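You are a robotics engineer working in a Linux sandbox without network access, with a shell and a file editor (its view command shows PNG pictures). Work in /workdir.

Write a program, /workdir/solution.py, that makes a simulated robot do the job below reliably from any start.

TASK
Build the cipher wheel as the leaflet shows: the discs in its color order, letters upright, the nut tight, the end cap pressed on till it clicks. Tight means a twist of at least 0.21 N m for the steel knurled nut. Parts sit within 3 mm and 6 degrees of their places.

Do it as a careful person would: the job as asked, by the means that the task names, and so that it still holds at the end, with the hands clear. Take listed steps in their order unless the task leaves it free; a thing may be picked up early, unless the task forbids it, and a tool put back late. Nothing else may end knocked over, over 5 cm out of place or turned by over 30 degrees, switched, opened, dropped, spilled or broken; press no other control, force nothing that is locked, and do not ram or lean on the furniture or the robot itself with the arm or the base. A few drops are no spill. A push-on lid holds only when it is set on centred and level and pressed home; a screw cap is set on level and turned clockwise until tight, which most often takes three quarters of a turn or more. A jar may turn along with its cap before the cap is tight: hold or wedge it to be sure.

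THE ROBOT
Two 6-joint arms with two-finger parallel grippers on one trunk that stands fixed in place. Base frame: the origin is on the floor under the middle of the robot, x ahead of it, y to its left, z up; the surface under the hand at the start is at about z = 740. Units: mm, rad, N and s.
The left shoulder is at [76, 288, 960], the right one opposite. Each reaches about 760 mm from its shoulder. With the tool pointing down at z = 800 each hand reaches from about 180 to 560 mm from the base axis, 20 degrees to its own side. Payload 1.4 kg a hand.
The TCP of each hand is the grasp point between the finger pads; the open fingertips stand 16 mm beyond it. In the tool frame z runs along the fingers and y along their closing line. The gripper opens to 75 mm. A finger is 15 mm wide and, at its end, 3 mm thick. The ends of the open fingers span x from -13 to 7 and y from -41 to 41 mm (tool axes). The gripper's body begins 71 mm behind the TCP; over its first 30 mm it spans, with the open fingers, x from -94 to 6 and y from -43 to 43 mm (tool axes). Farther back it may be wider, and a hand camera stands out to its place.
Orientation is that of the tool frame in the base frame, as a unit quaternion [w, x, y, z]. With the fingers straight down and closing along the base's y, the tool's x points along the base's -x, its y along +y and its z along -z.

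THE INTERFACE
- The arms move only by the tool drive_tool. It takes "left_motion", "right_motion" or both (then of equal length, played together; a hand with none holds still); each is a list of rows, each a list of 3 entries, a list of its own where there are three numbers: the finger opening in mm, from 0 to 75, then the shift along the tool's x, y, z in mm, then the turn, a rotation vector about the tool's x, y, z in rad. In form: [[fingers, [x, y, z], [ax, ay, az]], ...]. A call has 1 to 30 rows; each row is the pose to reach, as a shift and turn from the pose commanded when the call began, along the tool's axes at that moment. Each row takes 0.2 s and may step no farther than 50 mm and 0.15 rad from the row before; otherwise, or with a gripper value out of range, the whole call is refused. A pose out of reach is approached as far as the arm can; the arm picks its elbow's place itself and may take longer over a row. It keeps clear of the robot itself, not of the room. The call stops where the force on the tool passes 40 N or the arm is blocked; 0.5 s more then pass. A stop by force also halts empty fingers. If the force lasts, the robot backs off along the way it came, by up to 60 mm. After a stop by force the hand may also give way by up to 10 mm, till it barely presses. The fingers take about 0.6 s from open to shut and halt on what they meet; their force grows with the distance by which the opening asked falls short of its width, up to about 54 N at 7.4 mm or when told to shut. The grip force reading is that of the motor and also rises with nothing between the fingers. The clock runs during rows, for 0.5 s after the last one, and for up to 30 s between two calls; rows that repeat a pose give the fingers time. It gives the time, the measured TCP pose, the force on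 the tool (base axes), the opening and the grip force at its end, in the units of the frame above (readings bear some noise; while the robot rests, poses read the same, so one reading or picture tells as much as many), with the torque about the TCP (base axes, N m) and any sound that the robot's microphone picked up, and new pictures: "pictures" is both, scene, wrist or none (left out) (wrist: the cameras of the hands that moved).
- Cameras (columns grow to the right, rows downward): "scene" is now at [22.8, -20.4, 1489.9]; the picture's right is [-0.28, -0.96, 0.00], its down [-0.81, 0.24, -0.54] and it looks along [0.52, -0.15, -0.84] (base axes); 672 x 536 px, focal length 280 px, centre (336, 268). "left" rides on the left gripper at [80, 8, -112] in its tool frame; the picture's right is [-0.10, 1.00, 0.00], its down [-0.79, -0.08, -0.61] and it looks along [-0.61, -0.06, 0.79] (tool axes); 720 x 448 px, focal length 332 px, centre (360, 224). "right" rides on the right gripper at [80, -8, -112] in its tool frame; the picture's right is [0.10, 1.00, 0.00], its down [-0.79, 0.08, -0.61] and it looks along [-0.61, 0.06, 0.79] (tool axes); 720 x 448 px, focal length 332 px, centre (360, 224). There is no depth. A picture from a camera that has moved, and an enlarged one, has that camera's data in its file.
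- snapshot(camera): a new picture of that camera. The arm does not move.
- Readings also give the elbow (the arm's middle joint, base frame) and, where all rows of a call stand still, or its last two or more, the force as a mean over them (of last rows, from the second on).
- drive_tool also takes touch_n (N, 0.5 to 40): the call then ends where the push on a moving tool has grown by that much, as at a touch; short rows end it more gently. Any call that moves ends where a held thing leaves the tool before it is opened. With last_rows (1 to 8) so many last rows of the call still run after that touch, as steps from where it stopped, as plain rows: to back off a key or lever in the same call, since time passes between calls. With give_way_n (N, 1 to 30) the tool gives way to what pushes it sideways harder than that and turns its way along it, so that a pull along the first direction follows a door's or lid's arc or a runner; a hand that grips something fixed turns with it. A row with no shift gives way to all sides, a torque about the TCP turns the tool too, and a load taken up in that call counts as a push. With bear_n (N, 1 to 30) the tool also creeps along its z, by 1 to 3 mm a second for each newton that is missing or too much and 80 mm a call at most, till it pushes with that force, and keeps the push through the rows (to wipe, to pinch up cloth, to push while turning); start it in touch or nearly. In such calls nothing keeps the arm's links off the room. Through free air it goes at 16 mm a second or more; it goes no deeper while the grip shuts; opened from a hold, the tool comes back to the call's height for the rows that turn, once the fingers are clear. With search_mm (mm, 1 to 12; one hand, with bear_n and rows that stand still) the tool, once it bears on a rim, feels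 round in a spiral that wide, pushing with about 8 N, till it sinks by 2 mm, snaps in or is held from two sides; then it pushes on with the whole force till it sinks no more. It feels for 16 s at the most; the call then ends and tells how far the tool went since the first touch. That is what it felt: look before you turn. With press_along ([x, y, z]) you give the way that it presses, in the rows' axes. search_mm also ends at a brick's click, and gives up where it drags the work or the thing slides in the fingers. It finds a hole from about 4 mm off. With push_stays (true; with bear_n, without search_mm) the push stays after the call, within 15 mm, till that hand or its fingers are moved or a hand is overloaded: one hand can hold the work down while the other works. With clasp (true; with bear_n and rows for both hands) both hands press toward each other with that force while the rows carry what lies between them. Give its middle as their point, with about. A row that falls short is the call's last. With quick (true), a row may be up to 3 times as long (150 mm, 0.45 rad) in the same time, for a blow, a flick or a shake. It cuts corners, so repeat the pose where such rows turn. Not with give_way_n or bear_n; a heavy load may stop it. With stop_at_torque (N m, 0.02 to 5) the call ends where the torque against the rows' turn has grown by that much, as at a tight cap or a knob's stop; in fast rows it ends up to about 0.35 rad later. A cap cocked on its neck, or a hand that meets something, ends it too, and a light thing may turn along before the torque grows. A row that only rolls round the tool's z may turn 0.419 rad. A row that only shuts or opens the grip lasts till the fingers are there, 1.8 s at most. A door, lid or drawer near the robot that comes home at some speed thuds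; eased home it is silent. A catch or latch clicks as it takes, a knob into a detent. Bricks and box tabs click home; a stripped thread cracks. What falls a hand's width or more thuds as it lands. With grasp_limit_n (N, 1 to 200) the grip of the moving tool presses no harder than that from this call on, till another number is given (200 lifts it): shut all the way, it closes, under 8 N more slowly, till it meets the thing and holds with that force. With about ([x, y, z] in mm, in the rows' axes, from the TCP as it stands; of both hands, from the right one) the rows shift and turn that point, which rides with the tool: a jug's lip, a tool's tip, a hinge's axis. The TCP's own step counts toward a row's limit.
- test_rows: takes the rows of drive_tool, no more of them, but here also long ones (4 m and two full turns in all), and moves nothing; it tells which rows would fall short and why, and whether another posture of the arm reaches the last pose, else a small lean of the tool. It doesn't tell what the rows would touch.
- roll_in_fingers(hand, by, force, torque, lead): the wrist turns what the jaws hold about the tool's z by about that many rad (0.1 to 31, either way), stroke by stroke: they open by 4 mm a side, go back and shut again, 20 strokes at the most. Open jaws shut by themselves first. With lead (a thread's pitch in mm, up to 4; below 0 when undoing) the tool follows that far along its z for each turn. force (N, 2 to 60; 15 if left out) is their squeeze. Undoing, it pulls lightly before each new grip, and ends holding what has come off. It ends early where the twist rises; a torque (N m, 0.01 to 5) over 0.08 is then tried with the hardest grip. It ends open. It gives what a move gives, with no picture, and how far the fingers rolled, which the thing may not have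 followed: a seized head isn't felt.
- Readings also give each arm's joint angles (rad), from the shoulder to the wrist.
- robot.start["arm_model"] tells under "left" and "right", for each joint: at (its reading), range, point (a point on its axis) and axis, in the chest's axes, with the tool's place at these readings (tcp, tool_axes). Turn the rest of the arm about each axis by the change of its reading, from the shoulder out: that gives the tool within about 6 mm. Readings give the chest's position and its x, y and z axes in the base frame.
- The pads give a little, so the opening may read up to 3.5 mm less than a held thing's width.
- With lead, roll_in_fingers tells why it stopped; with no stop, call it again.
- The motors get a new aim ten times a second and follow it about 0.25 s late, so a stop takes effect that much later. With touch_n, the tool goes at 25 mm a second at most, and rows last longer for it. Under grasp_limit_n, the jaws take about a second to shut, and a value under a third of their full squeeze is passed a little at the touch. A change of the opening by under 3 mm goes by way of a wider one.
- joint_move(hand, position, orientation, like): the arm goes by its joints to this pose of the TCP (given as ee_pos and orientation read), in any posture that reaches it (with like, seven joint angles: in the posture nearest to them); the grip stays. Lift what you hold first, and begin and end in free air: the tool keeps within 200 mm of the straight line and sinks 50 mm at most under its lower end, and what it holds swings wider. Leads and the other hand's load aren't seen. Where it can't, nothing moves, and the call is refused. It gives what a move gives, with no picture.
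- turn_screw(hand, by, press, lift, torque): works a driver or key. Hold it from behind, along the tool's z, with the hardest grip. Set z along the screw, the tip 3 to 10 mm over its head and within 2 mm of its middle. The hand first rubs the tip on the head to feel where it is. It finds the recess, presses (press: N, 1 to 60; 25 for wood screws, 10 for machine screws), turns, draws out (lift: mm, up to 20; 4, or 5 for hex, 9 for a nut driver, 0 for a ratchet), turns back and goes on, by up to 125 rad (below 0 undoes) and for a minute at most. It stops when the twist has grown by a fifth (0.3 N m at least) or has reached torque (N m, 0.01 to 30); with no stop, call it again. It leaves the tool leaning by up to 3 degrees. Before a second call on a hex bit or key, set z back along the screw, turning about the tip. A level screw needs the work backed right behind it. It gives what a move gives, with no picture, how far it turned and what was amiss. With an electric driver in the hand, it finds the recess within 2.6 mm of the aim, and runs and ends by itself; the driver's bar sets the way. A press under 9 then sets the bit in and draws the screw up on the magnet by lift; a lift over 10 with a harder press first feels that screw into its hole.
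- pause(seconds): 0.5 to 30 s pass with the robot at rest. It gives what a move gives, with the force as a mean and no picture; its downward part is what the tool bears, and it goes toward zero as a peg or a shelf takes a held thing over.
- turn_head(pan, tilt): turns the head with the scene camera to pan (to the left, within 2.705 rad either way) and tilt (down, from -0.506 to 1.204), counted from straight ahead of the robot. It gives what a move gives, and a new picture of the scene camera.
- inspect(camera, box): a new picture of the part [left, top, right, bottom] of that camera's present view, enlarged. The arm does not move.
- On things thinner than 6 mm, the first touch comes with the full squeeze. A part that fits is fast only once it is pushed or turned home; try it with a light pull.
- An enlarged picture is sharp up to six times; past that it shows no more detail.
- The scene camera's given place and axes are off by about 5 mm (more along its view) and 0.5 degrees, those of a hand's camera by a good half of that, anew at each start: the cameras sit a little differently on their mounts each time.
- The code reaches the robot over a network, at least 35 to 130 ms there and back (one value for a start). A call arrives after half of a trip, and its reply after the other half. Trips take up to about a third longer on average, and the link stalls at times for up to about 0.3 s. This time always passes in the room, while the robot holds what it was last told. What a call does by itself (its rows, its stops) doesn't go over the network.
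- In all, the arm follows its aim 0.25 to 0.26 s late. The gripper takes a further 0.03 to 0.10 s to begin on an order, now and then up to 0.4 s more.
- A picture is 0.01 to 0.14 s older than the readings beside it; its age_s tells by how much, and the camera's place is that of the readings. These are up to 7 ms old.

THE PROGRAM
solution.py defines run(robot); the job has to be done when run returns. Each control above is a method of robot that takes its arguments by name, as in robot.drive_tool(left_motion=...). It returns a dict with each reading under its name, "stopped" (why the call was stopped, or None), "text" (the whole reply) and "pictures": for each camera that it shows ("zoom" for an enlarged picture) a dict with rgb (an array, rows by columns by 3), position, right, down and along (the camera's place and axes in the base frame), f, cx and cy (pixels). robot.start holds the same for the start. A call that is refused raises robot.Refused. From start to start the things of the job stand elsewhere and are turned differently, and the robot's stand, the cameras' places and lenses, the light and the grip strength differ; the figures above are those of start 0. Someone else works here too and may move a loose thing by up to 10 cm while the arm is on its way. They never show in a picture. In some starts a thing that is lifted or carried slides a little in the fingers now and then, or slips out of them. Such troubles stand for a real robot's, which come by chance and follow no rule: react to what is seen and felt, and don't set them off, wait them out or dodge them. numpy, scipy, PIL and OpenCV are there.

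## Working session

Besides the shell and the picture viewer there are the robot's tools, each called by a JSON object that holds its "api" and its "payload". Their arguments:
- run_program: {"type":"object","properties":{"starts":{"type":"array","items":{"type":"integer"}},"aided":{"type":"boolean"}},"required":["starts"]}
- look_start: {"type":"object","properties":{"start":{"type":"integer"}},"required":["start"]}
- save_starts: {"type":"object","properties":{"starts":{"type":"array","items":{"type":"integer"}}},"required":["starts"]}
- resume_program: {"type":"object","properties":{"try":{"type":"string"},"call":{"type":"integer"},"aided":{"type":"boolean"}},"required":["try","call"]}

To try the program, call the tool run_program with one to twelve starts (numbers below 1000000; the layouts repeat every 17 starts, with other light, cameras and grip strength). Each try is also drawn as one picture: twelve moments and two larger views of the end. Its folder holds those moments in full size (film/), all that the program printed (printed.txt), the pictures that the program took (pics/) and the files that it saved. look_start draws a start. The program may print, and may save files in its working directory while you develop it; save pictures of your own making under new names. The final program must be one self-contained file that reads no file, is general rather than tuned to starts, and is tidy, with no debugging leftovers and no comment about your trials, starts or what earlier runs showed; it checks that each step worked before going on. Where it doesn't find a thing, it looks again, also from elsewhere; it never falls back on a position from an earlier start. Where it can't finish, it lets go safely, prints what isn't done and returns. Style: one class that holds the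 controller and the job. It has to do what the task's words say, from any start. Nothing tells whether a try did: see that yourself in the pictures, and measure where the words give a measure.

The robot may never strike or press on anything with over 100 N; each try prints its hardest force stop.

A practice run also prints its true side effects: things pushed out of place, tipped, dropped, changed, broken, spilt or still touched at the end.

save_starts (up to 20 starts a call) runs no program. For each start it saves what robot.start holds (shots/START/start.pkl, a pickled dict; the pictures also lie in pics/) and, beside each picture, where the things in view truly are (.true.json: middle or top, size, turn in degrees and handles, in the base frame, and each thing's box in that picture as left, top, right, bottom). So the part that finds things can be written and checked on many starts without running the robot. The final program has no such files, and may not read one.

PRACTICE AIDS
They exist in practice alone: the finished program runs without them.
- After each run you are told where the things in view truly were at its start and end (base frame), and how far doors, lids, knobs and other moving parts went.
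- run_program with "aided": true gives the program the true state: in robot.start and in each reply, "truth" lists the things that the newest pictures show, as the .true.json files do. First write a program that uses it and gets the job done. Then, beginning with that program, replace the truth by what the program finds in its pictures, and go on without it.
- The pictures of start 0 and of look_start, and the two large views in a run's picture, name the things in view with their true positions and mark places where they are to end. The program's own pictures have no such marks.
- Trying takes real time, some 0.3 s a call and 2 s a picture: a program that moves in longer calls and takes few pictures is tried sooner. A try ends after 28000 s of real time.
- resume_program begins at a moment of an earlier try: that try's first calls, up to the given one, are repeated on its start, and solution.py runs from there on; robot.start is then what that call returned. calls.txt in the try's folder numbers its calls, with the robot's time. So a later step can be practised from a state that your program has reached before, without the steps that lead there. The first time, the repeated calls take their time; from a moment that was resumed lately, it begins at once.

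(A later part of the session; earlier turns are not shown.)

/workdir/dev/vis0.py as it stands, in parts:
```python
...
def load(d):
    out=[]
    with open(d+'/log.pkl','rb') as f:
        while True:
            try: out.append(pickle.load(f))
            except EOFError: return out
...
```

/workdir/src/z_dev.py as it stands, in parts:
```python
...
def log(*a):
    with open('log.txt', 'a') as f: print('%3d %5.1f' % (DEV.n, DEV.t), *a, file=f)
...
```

{"api": "run_program", "payload": {"starts": [3001,3003,3004,3005,3006,3007,3008,3009,3010,4005], "aided": true}}

```text
start 3001: the program ran to its end; ended at 345 s after 117 calls; force stops 0; side effects: none; picture: runs/040_start3001/film.png
truly, at the start (base frame, mm): green iron foot middle [477.0, 2.0, 810.0], turned 7.0 degrees; blue cipher disc middle [272.0, -180.0, 746.0], turned -93.0 degrees; yellow cipher disc middle [518.0, 212.0, 746.0], turned 65.0 degrees; red cipher disc middle [301.0, 163.0, 746.0], turned -120.0 degrees; white cipher disc middle [344.0, -171.0, 746.0], turned -86.0 degrees; purple cipher disc middle [519.0, 104.0, 746.0], turned -124.0 degrees; orange cipher disc middle [337.0, -84.0, 746.0], turned -169.0 degrees; teal cipher disc middle [374.0, 249.0, 746.0], turned 89.0 degrees; brass post middle [427.0, -119.0, 799.0], turned 80.0 degrees; brass post middle [419.0, -166.0, 799.0], turned 80.0 degrees; maple bridge middle [434.0, 147.0, 745.0], turned -98.0 degrees; steel knurled nut middle [264.0, 266.0, 747.0], turned 167.0 degrees; white end cap middle [493.0, 325.0, 750.0], turned 76.0 degrees; post holder middle [423.0, -143.0, 748.0], turned -100.0 degrees; brass thumb nut middle [375.0, 344.0, 747.0], turned 90.0 degrees; brass thumb nut middle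 [355.0, 398.0, 747.0], turned 90.0 degrees
truly, at the end (base frame, mm): green iron foot middle [411.0, -5.0, 810.0], turned 7.0 degrees; blue cipher disc middle [272.0, -180.0, 746.0], turned -93.0 degrees; yellow cipher disc middle [518.0, 212.0, 746.0], turned 65.0 degrees; red cipher disc middle [301.0, 163.0, 746.0], turned -120.0 degrees; white cipher disc middle [344.0, -171.0, 746.0], turned -86.0 degrees; purple cipher disc middle [519.0, 104.0, 746.0], turned -124.0 degrees; orange cipher disc middle [337.0, -84.0, 746.0], turned -169.0 degrees; teal cipher disc middle [374.0, 249.0, 746.0], turned 89.0 degrees; brass post middle [451.0, 0.0, 800.0], turned -83.0 degrees; brass post middle [371.0, -10.0, 800.0], turned -89.0 degrees; maple bridge middle [434.0, 147.0, 745.0], turned -98.0 degrees; steel knurled nut middle [264.0, 266.0, 747.0], turned 167.0 degrees; white end cap middle [493.0, 325.0, 750.0], turned 76.0 degrees; red stamp handle middle [310.0, 520.0, 768.0], turned -90.0 degrees; cipher leaflet middle [396.0, -439.0, 873.0], turned -90.0 degrees; brass thumb nut middle [355.0, 398.0, 747.0], turned 90.0 degrees
truly, parts that move: crayon case lid turns from 0 (shut) to 115 (open) degrees: -0 at the start, -0 to -0 on the way, -0 at the end; hole punch lever turns from 0 (shut) to 27 (open) degrees: -0 at the start, -0 to -0 on the way, -0 at the end
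Trying to put on the first post: the first post has slipped out of the fingers.
Trying to put on the second post: the second post has slipped out of the fingers.
The cipher wheel is built.

start 3003: the program ran to its end; ended at 232 s after 79 calls; force stops 0; side effects: none; picture: runs/040_start3003/film.png
truly, at the start (base frame, mm): green iron foot middle [391.0, -45.0, 810.0], turned -93.0 degrees; blue cipher disc middle [275.0, -270.0, 746.0], turned -146.0 degrees; yellow cipher disc middle [246.0, 156.0, 746.0], turned 6.0 degrees; red cipher disc middle [343.0, 103.0, 746.0], turned 110.0 degrees; white cipher disc middle [345.0, -164.0, 746.0], turned 97.0 degrees; purple cipher disc middle [365.0, 178.0, 746.0], turned -87.0 degrees; orange cipher disc middle [256.0, -170.0, 746.0], turned -168.0 degrees; teal cipher disc middle [455.0, 134.0, 746.0], turned 59.0 degrees; brass post middle [408.0, -199.0, 799.0], turned 88.0 degrees; brass post middle [407.0, -247.0, 799.0], turned 88.0 degrees; maple bridge middle [285.0, 0.0, 745.0], turned -87.0 degrees; steel knurled nut middle [228.0, 31.0, 747.0], turned 42.0 degrees; white end cap middle [422.0, -138.0, 750.0], turned -82.0 degrees; post holder middle [408.0, -223.0, 748.0], turned -92.0 degrees; brass thumb nut middle [325.0, 244.0, 747.0], turned 90.0 degrees; hole punch lever middle [552.0, -350.0, 795.0], turned to -0.0 degrees (shut 0.0, open 27.0)
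truly, at the end (base frame, mm): green iron foot middle [391.0, -45.0, 810.0], turned -93.0 degrees; blue cipher disc middle [275.0, -270.0, 746.0], turned -146.0 degrees; yellow cipher disc middle [246.0, 156.0, 746.0], turned 6.0 degrees; red cipher disc middle [343.0, 103.0, 746.0], turned 110.0 degrees; white cipher disc middle [320.0, -171.0, 746.0], turned 83.0 degrees; purple cipher disc middle [365.0, 178.0, 746.0], turned -87.0 degrees; orange cipher disc middle [256.0, -170.0, 746.0], turned -168.0 degrees; teal cipher disc middle [455.0, 134.0, 746.0], turned 59.0 degrees; brass post middle [389.0, -85.0, 800.0], turned 172.0 degrees; brass post middle [392.0, -5.0, 800.0], turned 163.0 degrees; maple bridge middle [285.0, 0.0, 745.0], turned -87.0 degrees; steel knurled nut middle [228.0, 31.0, 747.0], turned 42.0 degrees; white end cap middle [422.0, -138.0, 750.0], turned -82.0 degrees; cipher leaflet middle [319.0, -536.0, 873.0], turned -88.0 degrees; red stamp handle middle [260.0, 420.0, 768.0], turned -90.0 degrees; letter block middle [275.0, 550.0, 756.0], turned -90.0 degrees
truly, parts that move: hole punch lever turns from 0 (shut) to 27 (open) degrees: -0 at the start, -0 to -0 on the way, -0 at the end; crayon case lid turns from 0 (shut) to 115 (open) degrees: -0 at the start, -0 to -0 on the way, -0 at the end
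Trying to put on the first post: the first post has slipped out of the fingers.
The cipher wheel is built.

start 3004: the program ran to its end; ended at 274 s after 92 calls; force stops 0; side effects: none; picture: runs/040_start3004/film.png
truly, at the start (base frame, mm): green iron foot middle [414.0, 14.0, 810.0], turned -16.0 degrees; blue cipher disc middle [257.0, -117.0, 746.0], turned 67.0 degrees; yellow cipher disc middle [377.0, 323.0, 746.0], turned -19.0 degrees; red cipher disc middle [215.0, 298.0, 746.0], turned -163.0 degrees; white cipher disc middle [188.0, 73.0, 746.0], turned 162.0 degrees; purple cipher disc middle [408.0, 128.0, 746.0], turned -118.0 degrees; orange cipher disc middle [284.0, 131.0, 746.0], turned 18.0 degrees; teal cipher disc middle [288.0, 236.0, 746.0], turned 99.0 degrees; brass post middle [398.0, -118.0, 799.0], turned 80.0 degrees; brass post middle [390.0, -165.0, 799.0], turned 80.0 degrees; maple bridge middle [294.0, 2.0, 745.0], turned 102.0 degrees; steel knurled nut middle [217.0, 137.0, 747.0], turned 92.0 degrees; white end cap middle [224.0, 232.0, 750.0], turned -16.0 degrees; brass thumb nut middle [275.0, 344.0, 747.0], turned 90.0 degrees; letter block middle [330.0, 390.0, 756.0], turned -87.0 degrees; post holder middle [394.0, -141.0, 748.0], turned -100.0 degrees
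truly, at the end (base frame, mm): green iron foot middle [414.0, 14.0, 810.0], turned -16.0 degrees; blue cipher disc middle [257.0, -117.0, 746.0], turned 67.0 degrees; yellow cipher disc middle [377.0, 323.0, 746.0], turned -19.0 degrees; red cipher disc middle [215.0, 298.0, 746.0], turned -163.0 degrees; white cipher disc middle [188.0, 73.0, 746.0], turned 162.0 degrees; purple cipher disc middle [408.0, 128.0, 746.0], turned -118.0 degrees; orange cipher disc middle [284.0, 131.0, 746.0], turned 18.0 degrees; teal cipher disc middle [288.0, 236.0, 746.0], turned 99.0 degrees; brass post middle [423.0, 26.0, 764.0], turned 11.0 degrees; brass post middle [390.0, -165.0, 799.0], turned 80.0 degrees; maple bridge middle [294.0, 2.0, 745.0], turned 102.0 degrees; steel knurled nut middle [217.0, 137.0, 747.0], turned 92.0 degrees; white end cap middle [224.0, 232.0, 750.0], turned -16.0 degrees; red stamp handle middle [210.0, 520.0, 768.0], turned -90.0 degrees; cipher leaflet middle [341.0, -421.0, 873.0], turned -88.0 degrees; brass thumb nut middle [255.0, 398.0, 747.0], turned 90.0 degrees
truly, parts that move: crayon case lid turns from 0 (shut) to 115 (open) degrees: -0 at the start, -0 to -0 on the way, -0 at the end; hole punch lever turns from 0 (shut) to 27 (open) degrees: -0 at the start, -0 to -0 on the way, -0 at the end
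Trying to put on the first post: the first post has slipped out of the fingers.
Trying to put on the first post: the first post is not where it was seen.
Trying to put on the first post: the first post is not where it was seen.
Trying to put on the first post: the first post is not where it was seen.
Trying to put on the first post: the first post is not where it was seen.
Trying to put on the first post: no hand brings the first post to the foot.
Trying to put on the first post: no hand brings the first post to the foot.
Not done: put on the first post; put on the second post; put on the bridge; put on the nut; tighten the nut; press on the end cap.

start 3005: the program ran to its end; ended at 251 s after 101 calls; force stops 0; side effects: none; picture: runs/040_start3005/film.png
truly, at the start (base frame, mm): green iron foot middle [567.0, 57.0, 810.0], turned 1.0 degrees; blue cipher disc middle [423.0, 12.0, 746.0], turned -15.0 degrees; yellow cipher disc middle [433.0, 87.0, 746.0], turned -10.0 degrees; red cipher disc middle [428.0, 191.0, 746.0], turned -159.0 degrees; white cipher disc middle [460.0, -72.0, 746.0], turned -157.0 degrees; purple cipher disc middle [555.0, 191.0, 746.0], turned -111.0 degrees; orange cipher disc middle [366.0, -67.0, 746.0], turned -32.0 degrees; teal cipher disc middle [399.0, 279.0, 746.0], turned -8.0 degrees; brass post middle [553.0, -29.0, 799.0], turned 72.0 degrees; brass post middle [538.0, -75.0, 799.0], turned 72.0 degrees; maple bridge middle [337.0, 39.0, 745.0], turned 108.0 degrees; steel knurled nut middle [348.0, 144.0, 747.0], turned -34.0 degrees; white end cap middle [307.0, -145.0, 750.0], turned -66.0 degrees; brass thumb nut middle [425.0, 344.0, 747.0], turned 90.0 degrees; cipher leaflet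 middle [426.0, -402.0, 873.0], turned -97.0 degrees; brass thumb nut middle [405.0, 398.0, 747.0], turned 90.0 degrees
truly, at the end (base frame, mm): green iron foot middle [344.0, 132.0, 810.0], turned 2.0 degrees; blue cipher disc middle [423.0, -38.0, 746.0], turned 5.0 degrees; yellow cipher disc middle [433.0, 87.0, 746.0], turned -10.0 degrees; red cipher disc middle [428.0, 191.0, 746.0], turned -159.0 degrees; white cipher disc middle [460.0, -72.0, 746.0], turned -157.0 degrees; purple cipher disc middle [555.0, 191.0, 746.0], turned -111.0 degrees; orange cipher disc middle [366.0, -67.0, 746.0], turned -32.0 degrees; teal cipher disc middle [399.0, 279.0, 746.0], turned -8.0 degrees; brass post middle [304.0, 131.0, 800.0], turned 75.0 degrees; brass post middle [384.0, 134.0, 800.0], turned 143.0 degrees; maple bridge middle [516.0, 294.0, 745.0], turned 179.0 degrees; steel knurled nut middle [348.0, 227.0, 747.0], turned -79.0 degrees; white end cap middle [307.0, -145.0, 750.0], turned -66.0 degrees; cipher leaflet middle [426.0, -402.0, 873.0], turned -97.0 degrees; red stamp handle middle [360.0, 520.0, 768.0], turned -90.0 degrees; brass thumb nut middle [405.0, 398.0, 747.0], turned 90.0 degrees
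truly, parts that move: hole punch lever turns from 0 (shut) to 27 (open) degrees: -0 at the start, -0 to -0 on the way, -0 at the end; crayon case lid turns from 0 (shut) to 115 (open) degrees: -0 at the start, -0 to -0 on the way, -0 at the end
Trying to set the foot within reach: the foot has been moved.
Trying to put on the second post: the second post has slipped out of the fingers.
The cipher wheel is built.

start 3006: the program ran to its end; ended at 277 s after 110 calls; force stops 0; side effects: cipher knob on the floor; picture: runs/040_start3006/film.png
truly, at the start (base frame, mm): green iron foot middle [615.0, -14.0, 810.0], turned -20.0 degrees; blue cipher disc middle [452.0, -265.0, 746.0], turned 60.0 degrees; yellow cipher disc middle [557.0, 143.0, 746.0], turned -105.0 degrees; red cipher disc middle [398.0, 165.0, 746.0], turned -170.0 degrees; white cipher disc middle [547.0, -123.0, 746.0], turned 149.0 degrees; purple cipher disc middle [458.0, 83.0, 746.0], turned -85.0 degrees; orange cipher disc middle [459.0, -184.0, 746.0], turned -89.0 degrees; teal cipher disc middle [500.0, 14.0, 746.0], turned 2.0 degrees; brass post middle [582.0, -223.0, 799.0], turned 76.0 degrees; brass post middle [571.0, -270.0, 799.0], turned 76.0 degrees; maple bridge middle [375.0, 2.0, 745.0], turned -107.0 degrees; steel knurled nut middle [604.0, 211.0, 747.0], turned 60.0 degrees; white end cap middle [435.0, -126.0, 750.0], turned 11.0 degrees; red stamp handle middle [410.0, 420.0, 768.0], turned -90.0 degrees; letter block middle [425.0, 550.0, 756.0], turned -90.0 degrees; letter frame middle [474.0, 420.0, 765.0], turned -90.0 degrees
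truly, at the end (base frame, mm): green iron foot middle [438.0, -88.0, 810.0], turned -20.0 degrees; blue cipher disc middle [452.0, -265.0, 746.0], turned 60.0 degrees; yellow cipher disc middle [557.0, 143.0, 746.0], turned -105.0 degrees; red cipher disc middle [398.0, 165.0, 746.0], turned -170.0 degrees; white cipher disc middle [547.0, -123.0, 746.0], turned 149.0 degrees; purple cipher disc middle [458.0, 83.0, 746.0], turned -85.0 degrees; orange cipher disc middle [468.0, -187.0, 746.0], turned -91.0 degrees; teal cipher disc middle [500.0, 14.0, 746.0], turned 2.0 degrees; brass post middle [476.0, -101.0, 800.0], turned 174.0 degrees; brass post middle [400.0, -74.0, 800.0], turned 83.0 degrees; maple bridge middle [375.0, 2.0, 745.0], turned -107.0 degrees; steel knurled nut middle [604.0, 211.0, 747.0], turned 60.0 degrees; white end cap middle [-861.0, -704.0, 8.0], turned -6.0 degrees; red stamp handle middle [410.0, 420.0, 768.0], turned -90.0 degrees; letter block middle [425.0, 550.0, 756.0], turned -90.0 degrees; letter frame middle [474.0, 420.0, 765.0], turned -90.0 degrees
truly, parts that move: crayon case lid turns from 0 (shut) to 115 (open) degrees: -0 at the start, -0 to -0 on the way, -0 at the end; hole punch lever turns from 0 (shut) to 27 (open) degrees: -0 at the start, -0 to -0 on the way, -0 at the end
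Trying to put on the first post: the first post has slipped out of the fingers.
Trying to put on the first post: the fingers have not closed on the first post.
Trying to put on the first post: the first post has slipped out of the fingers.
The cipher wheel is built.

start 3007: the program ran to its end; ended at 329 s after 118 calls; force stops 0; side effects: none; picture: runs/040_start3007/film.png
truly, at the start (base frame, mm): green iron foot middle [437.0, -24.0, 810.0], turned -46.0 degrees; blue cipher disc middle [262.0, -223.0, 746.0], turned 83.0 degrees; yellow cipher disc middle [460.0, 268.0, 746.0], turned -20.0 degrees; red cipher disc middle [331.0, 107.0, 746.0], turned -175.0 degrees; white cipher disc middle [351.0, -176.0, 746.0], turned -115.0 degrees; purple cipher disc middle [409.0, 110.0, 746.0], turned -63.0 degrees; orange cipher disc middle [267.0, -117.0, 746.0], turned -44.0 degrees; teal cipher disc middle [381.0, 231.0, 746.0], turned 58.0 degrees; brass post middle [438.0, -166.0, 799.0], turned 110.0 degrees; brass post middle [454.0, -211.0, 799.0], turned 110.0 degrees; maple bridge middle [244.0, -1.0, 745.0], turned -116.0 degrees; steel knurled nut middle [269.0, 112.0, 747.0], turned -174.0 degrees; white end cap middle [311.0, 222.0, 750.0], turned 4.0 degrees; post holder middle [446.0, -189.0, 748.0], turned -70.0 degrees; brass thumb nut middle [325.0, 294.0, 747.0], turned 90.0 degrees; hole punch lever middle [552.0, -300.0, 795.0], turned to -0.0 degrees (shut 0.0, open 27.0)
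truly, at the end (base frame, mm): green iron foot middle [437.0, -24.0, 810.0], turned -46.0 degrees; blue cipher disc middle [262.0, -223.0, 746.0], turned 83.0 degrees; yellow cipher disc middle [460.0, 268.0, 746.0], turned -20.0 degrees; red cipher disc middle [331.0, 107.0, 746.0], turned -175.0 degrees; white cipher disc middle [351.0, -176.0, 746.0], turned -115.0 degrees; purple cipher disc middle [409.0, 110.0, 746.0], turned -63.0 degrees; orange cipher disc middle [267.0, -117.0, 746.0], turned -44.0 degrees; teal cipher disc middle [381.0, 231.0, 746.0], turned 58.0 degrees; brass post middle [465.0, -53.0, 800.0], turned 138.0 degrees; brass post middle [409.0, 4.0, 800.0], turned -18.0 degrees; maple bridge middle [244.0, -1.0, 745.0], turned -116.0 degrees; steel knurled nut middle [269.0, 112.0, 747.0], turned -174.0 degrees; white end cap middle [311.0, 222.0, 750.0], turned 4.0 degrees; cipher leaflet middle [320.0, -490.0, 873.0], turned -89.0 degrees; red stamp handle middle [260.0, 470.0, 768.0], turned -90.0 degrees; brass thumb nut middle [305.0, 348.0, 747.0], turned 90.0 degrees
truly, parts that move: hole punch lever turns from 0 (shut) to 27 (open) degrees: -0 at the start, -0 to -0 on the way, -0 at the end; crayon case lid turns from 0 (shut) to 115 (open) degrees: -0 at the start, -0 to -0 on the way, -0 at the end
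Trying to put on the first post: the first post has slipped out of the fingers.
Trying to put on the first post: the first post is not seen in its place.
The cipher wheel is built.

start 3008: the program ran to its end; ended at 360 s after 131 calls; force stops 0; side effects: none; picture: runs/040_start3008/film.png
truly, at the start (base frame, mm): green iron foot middle [458.0, 3.0, 810.0], turned -99.0 degrees; blue cipher disc middle [308.0, -211.0, 746.0], turned 83.0 degrees; yellow cipher disc middle [510.0, 229.0, 746.0], turned 62.0 degrees; red cipher disc middle [390.0, 202.0, 746.0], turned 152.0 degrees; white cipher disc middle [400.0, -166.0, 746.0], turned -22.0 degrees; purple cipher disc middle [481.0, 139.0, 746.0], turned -74.0 degrees; orange cipher disc middle [319.0, -130.0, 746.0], turned -25.0 degrees; teal cipher disc middle [289.0, 221.0, 746.0], turned 36.0 degrees; brass post middle [477.0, -179.0, 799.0], turned 96.0 degrees; brass post middle [483.0, -226.0, 799.0], turned 96.0 degrees; maple bridge middle [343.0, -10.0, 745.0], turned -64.0 degrees; steel knurled nut middle [345.0, 113.0, 747.0], turned 0.0 degrees; white end cap middle [267.0, 110.0, 750.0], turned -40.0 degrees; post holder middle [480.0, -202.0, 748.0], turned -84.0 degrees; brass thumb nut middle [375.0, 294.0, 747.0], turned 90.0 degrees; hole punch lever middle [602.0, -300.0, 795.0], turned to -0.0 degrees (shut 0.0, open 27.0)
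truly, at the end (base frame, mm): green iron foot middle [445.0, 2.0, 810.0], turned -113.0 degrees; blue cipher disc middle [308.0, -211.0, 746.0], turned 83.0 degrees; yellow cipher disc middle [510.0, 229.0, 746.0], turned 62.0 degrees; red cipher disc middle [390.0, 202.0, 746.0], turned 152.0 degrees; white cipher disc middle [400.0, -166.0, 746.0], turned -22.0 degrees; purple cipher disc middle [481.0, 139.0, 746.0], turned -74.0 degrees; orange cipher disc middle [319.0, -130.0, 746.0], turned -25.0 degrees; teal cipher disc middle [289.0, 221.0, 746.0], turned 36.0 degrees; brass post middle [461.0, 39.0, 800.0], turned 123.0 degrees; brass post middle [623.0, -95.0, 747.0], turned -14.0 degrees; maple bridge middle [343.0, -10.0, 745.0], turned -64.0 degrees; steel knurled nut middle [345.0, 113.0, 747.0], turned 0.0 degrees; white end cap middle [267.0, 110.0, 750.0], turned -40.0 degrees; red stamp handle middle [310.0, 470.0, 768.0], turned -90.0 degrees; cipher leaflet middle [396.0, -487.0, 873.0], turned -91.0 degrees; brass thumb nut middle [355.0, 348.0, 747.0], turned 90.0 degrees
truly, parts that move: hole punch lever turns from 0 (shut) to 27 (open) degrees: -0 at the start, -0 to -0 on the way, -0 at the end; crayon case lid turns from 0 (shut) to 115 (open) degrees: -0 at the start, -0 to -0 on the way, -0 at the end
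Trying to put on the second post: the second post has slipped out of the fingers.
Trying to put on the second post: the second post is not where it was seen.
Trying to put on the second post: the fingers do not get down beside the second post.
Trying to put on the second post: the fingers do not get down beside the second post.
Trying to put on the second post: the fingers do not get down beside the second post.
Trying to put on the second post: the fingers do not get down beside the second post.
Trying to put on the second post: the fingers do not get down beside the second post.
Not done: put on the second post; put on the bridge; put on the nut; tighten the nut; press on the end cap.

start 3009: the program ran to its end; ended at 194 s after 80 calls; force stops 0; side effects: none; picture: runs/040_start3009/film.png
truly, at the start (base frame, mm): green iron foot middle [563.0, -112.0, 810.0], turned -43.0 degrees; blue cipher disc middle [343.0, -312.0, 746.0], turned 98.0 degrees; yellow cipher disc middle [562.0, 109.0, 746.0], turned 169.0 degrees; red cipher disc middle [423.0, -37.0, 746.0], turned -57.0 degrees; white cipher disc middle [427.0, -308.0, 746.0], turned -28.0 degrees; purple cipher disc middle [533.0, 25.0, 746.0], turned -126.0 degrees; orange cipher disc middle [421.0, -176.0, 746.0], turned -170.0 degrees; teal cipher disc middle [483.0, 120.0, 746.0], turned -17.0 degrees; brass post middle [508.0, -255.0, 799.0], turned 97.0 degrees; brass post middle [514.0, -303.0, 799.0], turned 97.0 degrees; maple bridge middle [341.0, -152.0, 745.0], turned -104.0 degrees; steel knurled nut middle [349.0, 27.0, 747.0], turned 113.0 degrees; white end cap middle [378.0, 93.0, 750.0], turned 123.0 degrees; red stamp handle middle [360.0, 370.0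, 768.0], turned -90.0 degrees; letter block middle [375.0, 500.0, 756.0], turned -90.0 degrees; letter frame middle [424.0, 370.0, 765.0], turned -90.0 degrees
truly, at the end (base frame, mm): green iron foot middle [376.0, 95.0, 810.0], turned -42.0 degrees; blue cipher disc middle [343.0, -312.0, 746.0], turned 98.0 degrees; yellow cipher disc middle [562.0, 109.0, 746.0], turned 169.0 degrees; red cipher disc middle [423.0, -37.0, 746.0], turned -57.0 degrees; white cipher disc middle [427.0, -308.0, 746.0], turned -28.0 degrees; purple cipher disc middle [533.0, 25.0, 746.0], turned -126.0 degrees; orange cipher disc middle [421.0, -176.0, 746.0], turned -170.0 degrees; teal cipher disc middle [483.0, 120.0, 746.0], turned -17.0 degrees; brass post middle [406.0, 68.0, 800.0], turned 87.0 degrees; brass post middle [346.0, 122.0, 800.0], turned 51.0 degrees; maple bridge middle [341.0, -152.0, 745.0], turned -104.0 degrees; steel knurled nut middle [349.0, 27.0, 747.0], turned 113.0 degrees; white end cap middle [336.0, 218.0, 750.0], turned 136.0 degrees; red stamp handle middle [360.0, 370.0, 768.0], turned -90.0 degrees; letter block middle [375.0, 500.0, 756.0], turned -90.0 degrees; cipher leaflet middle [459.0, -576.0, 873.0], turned -91.0 degrees
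truly, parts that move: crayon case lid turns from 0 (shut) to 115 (open) degrees: -0 at the start, -0 to -0 on the way, -0 at the end; hole punch lever turns from 0 (shut) to 27 (open) degrees: -0 at the start, -0 to -0 on the way, -0 at the end
Trying to put on the first post: the first post has slipped out of the fingers.
The cipher wheel is built.

start 3010: the program ran to its end; ended at 260 s after 95 calls; force stops 0; side effects: none; picture: runs/040_start3010/film.png
truly, at the start (base frame, mm): green iron foot middle [358.0, 106.0, 810.0], turned -91.0 degrees; blue cipher disc middle [258.0, -102.0, 746.0], turned 61.0 degrees; yellow cipher disc middle [456.0, 332.0, 746.0], turned -151.0 degrees; red cipher disc middle [231.0, 96.0, 746.0], turned -101.0 degrees; white cipher disc middle [342.0, -38.0, 746.0], turned -135.0 degrees; purple cipher disc middle [444.0, 182.0, 746.0], turned 80.0 degrees; orange cipher disc middle [257.0, -7.0, 746.0], turned -60.0 degrees; teal cipher disc middle [348.0, 241.0, 746.0], turned 52.0 degrees; brass post middle [419.0, -33.0, 799.0], turned 83.0 degrees; brass post middle [413.0, -80.0, 799.0], turned 83.0 degrees; maple bridge middle [233.0, 199.0, 745.0], turned -72.0 degrees; steel knurled nut middle [257.0, 300.0, 747.0], turned -38.0 degrees; white end cap middle [242.0, 408.0, 750.0], turned 128.0 degrees; post holder middle [416.0, -57.0, 748.0], turned -97.0 degrees; brass thumb nut middle [325.0, 394.0, 747.0], turned 90.0 degrees; letter block middle [380.0, 440.0, 756.0], turned -87.0 degrees
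truly, at the end (base frame, mm): green iron foot middle [358.0, 106.0, 810.0], turned -91.0 degrees; blue cipher disc middle [258.0, -102.0, 746.0], turned 61.0 degrees; yellow cipher disc middle [456.0, 332.0, 746.0], turned -151.0 degrees; red cipher disc middle [231.0, 96.0, 746.0], turned -101.0 degrees; white cipher disc middle [338.0, -40.0, 746.0], turned -134.0 degrees; purple cipher disc middle [444.0, 182.0, 746.0], turned 80.0 degrees; orange cipher disc middle [257.0, -7.0, 746.0], turned -60.0 degrees; teal cipher disc middle [348.0, 241.0, 746.0], turned 52.0 degrees; brass post middle [358.0, 146.0, 800.0], turned 42.0 degrees; brass post middle [419.0, -160.0, 747.0], turned -96.0 degrees; maple bridge middle [233.0, 199.0, 745.0], turned -72.0 degrees; steel knurled nut middle [257.0, 300.0, 747.0], turned -38.0 degrees; white end cap middle [242.0, 408.0, 750.0], turned 128.0 degrees; cipher leaflet middle [359.0, -385.0, 873.0], turned -93.0 degrees; brass thumb nut middle [305.0, 448.0, 747.0], turned 90.0 degrees; brass thumb nut middle [325.0, 394.0, 747.0], turned 90.0 degrees
truly, parts that move: hole punch lever turns from 0 (shut) to 27 (open) degrees: -0 at the start, -0 to -0 on the way, -0 at the end
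Trying to put on the second post: the second post has slipped out of the fingers.
Trying to put on the second post: the fingers do not get down beside the second post.
Trying to put on the second post: the second post has slipped out of the fingers.
Trying to put on the second post: no hand brings the second post to the foot.
Trying to put on the second post: no hand brings the second post to the foot.
Trying to put on the second post: no hand brings the second post to the foot.
Trying to put on the second post: no hand brings the second post to the foot.
Not done: put on the second post; put on the bridge; put on the nut; tighten the nut; press on the end cap.

start 4005: the program ran to its end; ended at 137 s after 59 calls; force stops 0; side effects: none; picture: runs/040_start4005/film.png
truly, at the start (base frame, mm): green iron foot middle [485.0, -5.0, 810.0], turned -90.0 degrees; blue cipher disc middle [359.0, 86.0, 746.0], turned 117.0 degrees; yellow cipher disc middle [545.0, 227.0, 746.0], turned -164.0 degrees; red cipher disc middle [440.0, 115.0, 746.0], turned -176.0 degrees; white cipher disc middle [441.0, -136.0, 746.0], turned -129.0 degrees; purple cipher disc middle [549.0, 133.0, 746.0], turned -15.0 degrees; orange cipher disc middle [366.0, -170.0, 746.0], turned -14.0 degrees; teal cipher disc middle [370.0, 179.0, 746.0], turned 170.0 degrees; brass post middle [515.0, -133.0, 799.0], turned 84.0 degrees; brass post middle [510.0, -181.0, 799.0], turned 84.0 degrees; maple bridge middle [363.0, -25.0, 745.0], turned -132.0 degrees; steel knurled nut middle [557.0, 56.0, 747.0], turned -90.0 degrees; white end cap middle [366.0, 250.0, 750.0], turned -178.0 degrees; post holder middle [512.0, -157.0, 748.0], turned -96.0 degrees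; brass thumb nut middle [425.0, 294.0, 747.0], turned 90.0 degrees; brass thumb nut middle [405.0, 348.0, 747.0], turned 90.0 degrees
truly, at the end (base frame, mm): green iron foot middle [416.0, -16.0, 810.0], turned -91.0 degrees; blue cipher disc middle [359.0, 86.0, 746.0], turned 117.0 degrees; yellow cipher disc middle [545.0, 227.0, 746.0], turned -164.0 degrees; red cipher disc middle [440.0, 115.0, 746.0], turned -176.0 degrees; white cipher disc middle [441.0, -136.0, 746.0], turned -129.0 degrees; purple cipher disc middle [549.0, 133.0, 746.0], turned -15.0 degrees; orange cipher disc middle [366.0, -170.0, 746.0], turned -14.0 degrees; teal cipher disc middle [370.0, 179.0, 746.0], turned 170.0 degrees; brass post middle [515.0, -133.0, 799.0], turned 84.0 degrees; brass post middle [510.0, -181.0, 799.0], turned 84.0 degrees; maple bridge middle [460.0, 216.0, 745.0], turned -12.0 degrees; steel knurled nut middle [557.0, 56.0, 747.0], turned -90.0 degrees; white end cap middle [416.0, -16.0, 881.0], turned -119.0 degrees; red stamp handle middle [360.0, 470.0, 768.0], turned -90.0 degrees; cipher leaflet middle [436.0, -472.0, 873.0], turned -96.0 degrees; brass thumb nut middle [405.0, 348.0, 747.0], turned 90.0 degrees
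Trying to press on the end cap: the end cap has slipped out of the fingers.
The cipher wheel is built.
```

```bash
cd /workdir && cat > tools/track.py <<'E'
"""track.py RUN key: when the true place of the things with that key changed."""
import sys, pickle, numpy as np
f=open(f'/workdir/runs/{sys.argv[1]}/log.pkl','rb'); last=None
while True:
    try: n,name,r,kw=pickle.load(f)
    except EOFError: break
    t=[(t['centre'],t['tilt'],t['yaw']) for t in r.get('truth') or [] if sys.argv[2] in t['name']]
    if t and t!=last: print(n,r.get('t'),t); last=t
E
python3 tools/track.py 040_start3006 "end cap" | head -20; grep "==\|!!\|- grasp\|EXP\|site" runs/040_start3006/log.txt | cut -c1-150 | head -30
```

```text
0 0.0 [([435.0, -126.0, 750.0], 0, 11.0)]
16 46.3 [([435.0, -127.0, 751.0], 1, 11.0)]
17 47.7 [([436.0, -126.0, 779.0], 1, 11.0)]
18 49.1 [([395.0, -159.0, 781.0], 1, 24.0)]
19 51.5 [([396.0, -159.0, 750.0], 1, 24.0)]
20 52.5 [([396.0, -159.0, 750.0], 0, 24.0)]
36 88.2 [([-861.0, -704.0, 8.0], 90, -6.0)]
  0   0.0 == survey
  5   8.2 == get_ready
  8  26.3 == survey
 12  33.2     site [440. -90. 740.] from [610.2 -19.9 740. ] ['end cap']
 12  33.2 == relay end cap
 13  41.3  - grasp right end cap
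 22  57.3  - grasp right foot
 30  73.8 == add first post
 31  77.4  - grasp right first post
 35  83.3 EXP drop first post 5 17
 36  88.2 !! peek the first post has slipped out of the fingers
 36  88.2 == back_off
 38  90.5 == survey
 43  97.5 == add first post
 46 113.5  - grasp right first post
 49 121.9 !! grasp the fingers have not closed on the first post
 49 121.9 == back_off
 51 124.2 == survey
 55 129.5 == add first post
 58 145.4  - grasp right first post
 69 175.1 !! swivel the first post has slipped out of the fingers
 69 175.1 == back_off
 71 177.4 == survey
 76 185.2 == add first post
 77 192.6  - grasp right first post
 99 250.6 == add second post
100 254.2  - grasp right second post
```

```bash
cd /workdir && awk '/EXP drop/{c++} c>=1' runs/040_start3008/log.txt | grep -v "search_table\|showing\| - require\| - fetch\|has_landed" | cut -c1-230 | sed -n 1,60p
```

```text
 33  73.4 EXP drop second post 6 13
 34  77.2      drive r 13  [448.8 -36.2 875.9] gap 0.1 F [0.8, 1.1, -1.2] M [0.02, 0.01, 0.0]  
 34  77.2 !! peek the second post has slipped out of the fingers
 34  77.2 == back_off
 35  78.2      drive r 1  [448.5 -36.4 875.4] gap 8.0 F [0.1, 0.1, 0.1] M [-0.02, 0.05, -0.05]  
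 36  79.4      drive r 3  [449.3 -36.9 899.7] gap 8.0 F [-0.3, 0.5, -0.1] M [0.02, -0.01, -0.01]  
 36  79.4 == survey
 37  82.8      drive r 14  [ 156.1 -435.8  952.3] gap 8.0 F [-0.8, -0.4, -0.5] M [-0.01, -0.02, -0.02]  
 40  83.8 == add second post
 40  83.8  - confirm_seated second post
 40  83.8  - look_at
 41  91.8      drive l 18  [411.2 109.6 978.7] gap 75.2 F [-2.5, 1.1, -1.1] M [-0.01, 0.0, 0.03]  
 42  92.7      drive l 2  [417.  101.8 978.9] gap 75.2 F [-0.9, 1.0, -0.6] M [0.01, -0.02, -0.02]  
 42  92.7     locate_foot m 0.48 e 0.51 q 0.64 d [ 2.2 -1.6 -0.9] yaw -0.1 lean [-0.5 -0. ] 0.7s
 42  92.7  - look_at
 43  96.3      drive l 11  [371.3  13.1 977.7] gap 75.2 F [-2.2, 1.8, -1.4] M [-0.02, -0.02, -0.01]  
 43  96.3     locate_foot m 0.45 e 0.52 q 0.68 d [-3.   3.   0.4] yaw 0.2 lean [ 0.5 -0.2] 0.8s
 43  96.3     plan right cost 2.8 tilt 0 take yaw 12
 44 100.9      drive l 14  [156.6 439.1 952.5] gap 75.2 F [-0.3, 0.0, 0.1] M [-0.02, -0.01, 0.02]  
 45 104.8      drive r 15  [419.5 -59.7 881.6] gap 29.7 F [-1.7, -1.0, -0.6] M [0.02, -0.03, 0.03]  
 45 104.8     locate_fallen_post m 0.23 from [419.  -65.4 792.6] to [413.1 -75.1 812.6] axis [ -2.4 -18.7  98.2] true [([464.0, 43.0, 800.0], 0, 140.0), ([623.0, -95.0, 747.0], 90, -14.0)] 4.4s
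 45 104.8     locate_fallen_post m 0.24 from [ 398.1 -136.   792.6] to [ 392.4 -130.   812.6] axis [-22.3  21.2  95.2] true [([464.0, 43.0, 800.0], 0, 140.0), ([623.0, -95.0, 747.0], 90, -14.0)] 2.0s
 45 104.8     locate_fallen_post m 0.23 from [429.  -80.4 792.5] to [424.5 -73.8 796.6] axis [  7.1 -20.1  97.7] true [([464.0, 43.0, 800.0], 0, 140.0), ([623.0, -95.0, 747.0], 90, -14.0)] 2.0s
 45 104.8     plan right cost 2.8 tilt 5 take yaw 73
 46 117.6      drive r 14  [412.1 -77.1 903.3] gap 29.7 F [-0.3, 0.0, 0.8] M [0.02, 0.0, 0.01]  
 46 117.6     locate_fallen_post m 0.21 from [413.1 -75.1 812.6] to [421.4 -90.2 804.8] axis [ 17.4 -44.1  88. ] true [([464.0, 43.0, 800.0], 0, 140.0), ([623.0, -95.0, 747.0], 90, -14.0)] 5.4s
 46 117.6     locate_fallen_post m 0.10 from [ 408.8 -132.   792.6] to [ 411.7 -127.7  792.6] axis [-8.3 -0.6 99.6] true [([464.0, 43.0, 800.0], 0, 140.0), ([623.0, -95.0, 747.0], 90, -14.0)] 1.9s
 46 117.6     locate_fallen_post m 0.19 from [ 332.3 -123.2  792.6] to [ 327.  -118.8  792.5] axis [ 17.6 -22.   96. ] true [([464.0, 43.0, 800.0], 0, 140.0), ([623.0, -95.0, 747.0], 90, -14.0)] 2.1s
 46 117.6 !! sight the second post is not where it was seen
 46 117.6 == back_off
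 47 127.9      drive r 1  [412.2 -76.9 903. ] gap 38.2 F [0.9, 0.5, 0.0] M [0.0, -0.01, -0.02]  
 48 129.1      drive r 3  [412.9 -77.1 926.5] gap 38.2 F [0.0, -1.0, -0.3] M [-0.03, -0.03, 0.0]  
 48 129.1 == survey
 49 133.3      drive r 18  [ 162.8 -432.1  948.6] gap 38.2 F [-0.5, 0.8, -1.4] M [0.03, 0.0, -0.01]  
 50 134.0      drive r 1  [ 157.3 -439.4  949.7] gap 38.2 F [0.4, 1.2, -1.1] M [-0.02, -0.01, 0.02]  
 53 135.1 == add second post
 53 135.1  - confirm_seated second post
 53 135.1  - look_at
 54 143.0      drive l 18  [403.2  92.1 978.6] gap 75.2 F [-2.9, 1.7, -0.6] M [0.01, -0.04, 0.03]  
 54 143.0     locate_foot m 0.49 e 0.53 q 0.65 d [ 1.8 -2.  -0.7] yaw 0.0 lean [-0.4  0.2] 0.7s
 54 143.0  - look_at
 55 145.0      drive l 3  [410.4  78.2 977.4] gap 75.2 F [0.1, -0.8, 1.4] M [-0.02, 0.02, -0.01]  
 55 145.0     locate_foot m 0.49 e 0.53 q 0.66 d [-0.4  0.3  0.4] yaw -0.0 lean [0. 0.] 0.8s
 55 145.0     plan None
 55 145.0     plan right cost 1403.0 tilt 40 take yaw 76
 55 145.0     plan right cost 1403.6 tilt 40 take yaw 76
 56 149.9      drive l 17  [154.4 437.6 950.2] gap 75.2 F [0.7, 1.3, 0.2] M [0.0, 0.02, -0.03]  
 57 156.3      drive r 18  [473.7 -90.4 877.1] gap 30.0 F [-2.2, -0.2, -0.1] M [-0.03, 0.0, -0.01]  
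 58 158.1      drive r 6  [ 609.7 -136.4  800.2] gap 30.0 F [-3.1, -0.2, 0.0] M [0.01, -0.01, 0.01]  
 58 158.1     locate_fallen_post m 0.65 from [ 620.1 -101.5  746.6] to [621.4 -93.  743.1] axis [-24.1 -97.1  -0.8] true [([464.0, 43.0, 800.0], 0, 140.0), ([623.0, -95.0, 747.0], 90, -14.0)] 4.1s
 58 158.1     locate brass m 0.63 q 0.78 d [-1.  -5.5  2.5] yaw -0.1 lean [-13.9 -55.6] 0.0s
 58 158.1  - grasp right second post
 59 163.1      drive r 1  [ 610.2 -135.5  785.4] gap 30.0 F [-3.6, -0.8, 0.9] M [0.04, 0.0, 0.02]  
 60 164.6      drive r 8 {'touch_n': 4} [ 610.4 -135.6  774. ] gap 30.0 F [-1.2, 0.7, 0.3] M [-0.01, 0.01, 0.02] TOUCH row 5  
 60 164.6     locate brass m 0.56 q 0.75 d [ 0.1 -1.9  0.4] yaw -0.2 lean [-14.1 -55.5] 0.1s
 61 166.2      drive r 6 {'touch_n': 8} [ 614.1 -139.1  768.3] gap 30.0 F [2.1, 1.9, 3.4] M [-0.72, 0.07, -0.2] TOUCH row 5  
 61 166.2     locate brass m 0.50 q 0.69 d [ 1.  -2.4  0.1] yaw -0.0 lean [-14.2 -55.5] 0.1s
 61 166.2 !! grasp the fingers do not get down beside the second post
 61 166.2 == back_off
 62 168.2      drive r 1  [ 614.  -139.2  769.3] gap 37.9 F [-0.3, 0.7, 0.9] M [-0.18, 0.0, -0.09]  
```

```bash
cd /workdir && awk '/EXP drop/{c++} c>=1' runs/040_start3010/log.txt | grep -v "search_table\|showing\| - require\| - fetch\|has_landed" | cut -c1-230 | sed -n 1,90p
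```

```text
 31  83.0 EXP drop second post 2 15
 32  87.5      drive r 15  [364.2  54.2 878. ] gap 0.0 F [-1.3, -0.7, -0.2] M [0.02, -0.01, 0.0]  
 32  87.5 !! peek the second post has slipped out of the fingers
 32  87.5 == back_off
 33  88.4      drive r 1  [364.2  54.2 877.6] gap 8.4 F [0.5, 0.8, 0.4] M [0.02, 0.02, 0.01]  
 34  89.6      drive r 3  [363.9  54.3 901.4] gap 8.4 F [-0.8, 0.3, -0.2] M [-0.02, 0.03, -0.03]  
 34  89.6 == survey
 35  94.2      drive r 18  [ 222.5 -367.4 1001.3] gap 8.4 F [1.2, 0.4, 1.1] M [-0.04, 0.0, 0.0]  
 36  95.5      drive r 4  [ 155.5 -438.6  950.4] gap 8.4 F [-0.2, -0.3, 1.1] M [0.02, -0.02, -0.02]  
 39  96.6 == add second post
 39  96.6  - confirm_seated second post
 39  96.6  - look_at
 40 104.8      drive l 13  [284.3 114.4 979.3] gap 74.8 F [-1.2, 0.1, -0.6] M [0.0, 0.01, 0.0]  
 40 104.8     locate_foot m 0.39 e 0.47 q 0.59 d [-2.1 -3.9  0.1] yaw -0.1 lean [0.5 0.5] 0.7s
 40 104.8  - look_at
 41 107.2      drive l 5  [293.6 139.2 977.7] gap 74.8 F [-0.2, -0.1, -0.3] M [0.0, -0.03, 0.02]  
 41 107.2     locate_foot m 0.44 e 0.48 q 0.54 d [ 1.6  1.9 -1.5] yaw -0.0 lean [-0.2  0.1] 0.8s
 41 107.2     plan right cost 95.8 tilt -5 take yaw 104
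 41 107.2     plan left cost 201.0 tilt 5 take yaw -76
 41 107.2     plan right cost 95.3 tilt -5 take yaw 104
 42 112.0      drive l 15  [158.7 440.9 950.4] gap 74.8 F [-0.4, -0.7, -0.9] M [-0.01, 0.02, 0.04]  
 43 116.8      drive r 18  [ 302.4 -135.   959.6] gap 30.4 F [-1.3, -0.7, -1.2] M [-0.01, -0.01, -0.04]  
 44 119.3      drive r 10  [366.5 -11.  803. ] gap 30.4 F [-0.7, -2.2, -0.2] M [0.01, 0.01, -0.06]  
 44 119.3     locate_fallen_post m 0.72 from [364.4 -39.7 746.7] to [366.1 -35.6 747.6] axis [-26.9  96.1   5.9] true [([358.0, 146.0, 800.0], 0, 42.0), ([373.0, -39.0, 747.0], 90, -164.0)] 3.5s
 44 119.3     locate brass m 0.72 q 0.80 d [0.1 0.4 1.9] yaw 0.2 lean [-15.6  55.1] 0.1s
 44 119.3  - grasp right second post
 45 123.7      drive r 1  [366.5  -7.5 790.8] gap 30.4 F [-0.7, -0.3, 0.1] M [0.0, 0.02, -0.01]  
 46 125.5      drive r 8 {'touch_n': 4} [366.7  -7.1 772. ] gap 30.4 F [1.7, 2.1, 1.5] M [-0.01, 0.04, -0.03] TOUCH row 6  
 46 125.5     locate brass m 0.72 q 0.82 d [ 1.3 -0.3  5.2] yaw 0.2 lean [-15.8  55.1] 0.1s
 47 126.8      drive r 4 {'touch_n': 8} [367.4  -8.5 771.6] gap 30.4 F [0.6, 2.5, 1.1] M [0.0, -0.01, 0.0] TOUCH row 3  
 47 126.8     locate brass m 0.69 q 0.83 d [ 0.4 -1.4  0.1] yaw -0.3 lean [-15.5  55.1] 0.1s
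 47 126.8 !! grasp the fingers do not get down beside the second post
 47 126.8 == back_off
 48 127.9      drive r 1  [368.6  -8.2 771.7] gap 38.0 F [0.9, 1.4, 2.1] M [-0.05, 0.05, -0.01]  
 49 129.1      drive r 3  [366.4  -8.4 793.6] gap 37.8 F [-1.1, -0.1, 0.0] M [-0.03, -0.02, 0.01]  
 49 129.1 == survey
 50 134.7      drive r 18  [ 245.6 -293.6  984.2] gap 37.8 F [0.9, 0.7, 0.7] M [0.0, -0.01, -0.02]  
 51 137.3      drive r 10  [ 159.4 -440.3  951.5] gap 37.8 F [0.0, -0.8, 0.5] M [0.02, 0.03, -0.02]  
 54 138.3 == add second post
 54 138.3  - confirm_seated second post
 54 138.3  - look_at
 55 147.3      drive l 15  [288.3 127.1 977.2] gap 74.8 F [1.5, -1.7, -0.1] M [0.03, 0.0, 0.0]  
 55 147.3     locate_foot m 0.41 e 0.47 q 0.59 d [0.1 0.1 1.6] yaw 0.0 lean [ 0.2 -0.1] 0.8s
 55 147.3  - look_at
 56 149.7      drive l 5  [303.7 149.1 978.5] gap 74.8 F [0.6, -0.6, -0.6] M [0.0, -0.01, -0.04]  
 56 149.7     locate_foot m 0.40 e 0.45 q 0.52 d [ 2.3  0.5 -3.8] yaw -0.1 lean [-0.1 -0. ] 0.8s
 56 149.7     plan right cost 164.5 tilt -5 take yaw 106
 56 149.7     plan left cost 190.9 tilt 5 take yaw -74
 56 149.7     plan right cost 163.5 tilt 0 take yaw 106
 57 154.8      drive l 16  [158.9 439.4 950. ] gap 74.8 F [0.7, -0.3, -0.6] M [-0.02, -0.05, -0.01]  
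 58 159.6      drive r 18  [ 319.6 -125.2  928.8] gap 29.9 F [-1.0, -1.8, -0.8] M [0.0, -0.02, -0.03]  
 59 162.4      drive r 11  [368.8  -9.3 806.7] gap 29.9 F [0.9, 1.1, 0.8] M [0.0, 0.05, -0.02]  
 59 162.4     locate_fallen_post m 0.74 from [367.9 -36.9 747.6] to [366.1 -34.9 743.5] axis [-27.3  96.2  -1.9] true [([358.0, 146.0, 800.0], 0, 42.0), ([373.0, -39.0, 747.0], 90, -164.0)] 3.4s
 59 162.4     locate brass m 0.75 q 0.89 d [ 0.  -0.4 -0.2] yaw -0.1 lean [-15.6  55.1] 0.0s
 59 162.4  - grasp right second post
 60 166.8      drive r 2  [366.4  -8.7 791.1] gap 29.9 F [-0.5, -1.0, 0.7] M [0.02, -0.03, -0.02]  
 61 169.3      drive r 9 {'touch_n': 4} [367.5  -8.1 759.1] gap 29.9 F [0.6, 1.1, 0.2] M [0.02, -0.02, 0.0] TOUCH row 9  
 61 169.3     locate brass m 0.69 q 0.79 d [ 0.6 -1.   0.2] yaw -0.1 lean [-15.5  55.2] 0.1s
 62 170.8      drive r 2  [365.7 -10.  759. ] gap 13.2 F [-0.9, -0.9, 0.7] M [-0.01, 0.0, 0.0]  
 63 172.2      drive r 4  [365.4  -9.5 784.3] gap 13.2 F [-0.4, 0.0, -1.1] M [0.04, -0.04, 0.03]  
 63 172.2  - right_post right
 63 172.2  - swivel right
 63 172.2     hangs at 88.97274025926758 tool tilt 0.45986626931342445 [([358.0, 146.0, 800.0], 0, 42.0), ([371.0, -40.0, 772.0], 90, -163.0)]
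 64 177.4      drive r 18  [473.3 -83.4 900.7] gap 13.2 F [-1.5, -0.8, -1.2] M [0.01, -0.01, -0.02]  
 65 178.6      drive r 3  [ 474.6 -108.7  907. ] gap 13.2 F [1.7, 0.9, -0.7] M [-0.01, -0.03, -0.02]  
 65 178.6     find_swung_post len 91 edges 0.79 alpha 92.5 8.1s
 65 178.6     hangs at 92.51986157178472 tool tilt 24.718007560396167 [([358.0, 146.0, 800.0], 0, 42.0), ([445.0, -114.0, 886.0], 65, 138.0)]
 65 178.6  - lay_down right
 66 189.3      drive r 7  [478.4 -77.2 802. ] gap 13.2 F [-1.8, -0.4, -0.1] M [0.01, -0.06, 0.01]  
 67 192.0      drive r 11 {'touch_n': 6} [479.3 -77.1 764.6] gap 13.2 F [2.2, 1.1, -1.9] M [0.03, -0.03, -0.01] TOUCH row 10 
 67 192.0  - release right
 68 192.9      drive r 1  [478.3 -76.9 764.4] gap 20.0 F [0.7, 1.2, -0.1] M [-0.02, 0.0, 0.01]  
 69 194.5      drive r 5  [479.6 -77.2 827.1] gap 20.0 F [0.7, 0.3, 0.0] M [-0.01, 0.02, 0.01]  
 69 194.5  - look_at
 70 198.6      drive r 12  [ 305.2 -104.3  921.7] gap 75.1 F [0.2, 1.0, 0.3] M [0.01, -0.01, 0.01]  
 70 198.6     locate_fallen_post m 0.70 from [430.4 -99.3 746.9] to [425.  -93.9 766.6] axis [ 89.   33.  -31.3] true [([358.0, 146.0, 800.0], 0, 42.0), ([447.0, -89.0, 758.0], 105, 26.0)] 1.9s
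 70 198.6     locate_fallen_post m 0.61 from [456.1 -86.5 746.7] to [443.2 -92.  749.4] axis [ 89.8  33.5 -28.4] true [([358.0, 146.0, 800.0], 0, 42.0), ([447.0, -89.0, 758.0], 105, 26.0)] 2.2s
 70 198.6     locate_fallen_post m 0.34 from [405.2 -78.7 799. ] to [410.9 -87.3 786.8] axis [-49.   -0.   87.1] true [([358.0, 146.0, 800.0], 0, 42.0), ([447.0, -89.0, 758.0], 105, 26.0)] 2.7s
 70 198.6     plan right cost 232.7 tilt 0 take yaw 20
 70 198.6     plan right cost 9.5 tilt 10 take yaw 20
 70 198.6     plan right cost 12.9 tilt 15 take yaw 20
 71 208.8      drive r 10  [ 401.3 -115.2  837.2] gap 30.4 F [0.9, 1.4, -0.8] M [-0.01, 0.0, -0.01]  
 71 208.8     locate_fallen_post m 0.74 from [425.  -93.9 766.6] to [434.8 -89.  756.6] axis [-89.2 -34.2  29.7] true [([358.0, 146.0, 800.0], 0, 42.0), ([447.0, -89.0, 758.0], 105, 26.0)] 4.7s
 71 208.8  - grasp right second post
 72 214.5      drive r 2  [ 408.  -109.9  814.1] gap 30.4 F [-1.4, -0.9, -0.9] M [0.0, -0.01, 0.0]  
 73 216.4      drive r 7 {'touch_n': 4} [ 409.1 -109.9  784.4] gap 30.4 F [0.3, -0.3, 0.1] M [-0.01, 0.04, -0.02]  
 73 216.4     locate brass m 0.67 q 0.77 d [ 1.8  1.2 -0.9] yaw 0.0 lean [-51.3 -19.7] 0.1s
 74 217.7      drive r 2  [ 411.  -108.6  780.8] gap 12.8 F [-1.6, -0.2, 1.0] M [0.03, -0.04, 0.03]  
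 75 219.1      drive r 4  [ 409.6 -108.6  806.3] gap 12.8 F [-0.3, -1.2, -1.9] M [-0.05, 0.03, 0.0]  
 75 219.1  - right_post right
```

```bash
cd /workdir && for d in runs/0[12]*_start* runs/03*_start*; do s=${d##*start}; if [ $s -lt 2000 ] && [ -f $d/printed.txt ]; then n=$(grep -c slipped $d/printed.txt); [ $n -gt 0 ] && echo "$(basename $d): $(grep -o 'the [a-z ]* has slipped' $d/printed.txt | sed 's/the //; s/ has slipped//' | tr '\n' ',') -> $(tail -1 $d/printed.txt | cut -c1-50)"; fi; done; ls -d runs/0[12]*_start* runs/03*_start* | awk -F'start' '$2<2000' | wc -l
```

```text
018_start42: bridge,nut, -> The cipher wheel is built.
018_start43: foot,bridge, -> Not done: put on the bridge; put on the nut; tight
018_start52: orange disc, -> Not done: put on the bridge; put on the nut; tight
021_start52: second post,nut, -> Not done: press on the end cap.
032_start109: nut, -> The cipher wheel is built.
034_start120: red disc, -> The cipher wheel is built.
034_start131: yellow disc, -> The cipher wheel is built.
034_start148: first post,first post,first post,first post,first post, -> Not done: put on the first post; put on the second
036_start127: first post,first post,first post,first post,first post,first post, -> Not done: put on the second post; put on the bridg
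036_start133: orange disc, -> The cipher wheel is built.
038_start204: blue disc, -> The cipher wheel is built.
038_start207: blue disc,second post,end cap, -> Not done: press on the end cap.
038_start215: bridge, -> The cipher wheel is built.
101
```

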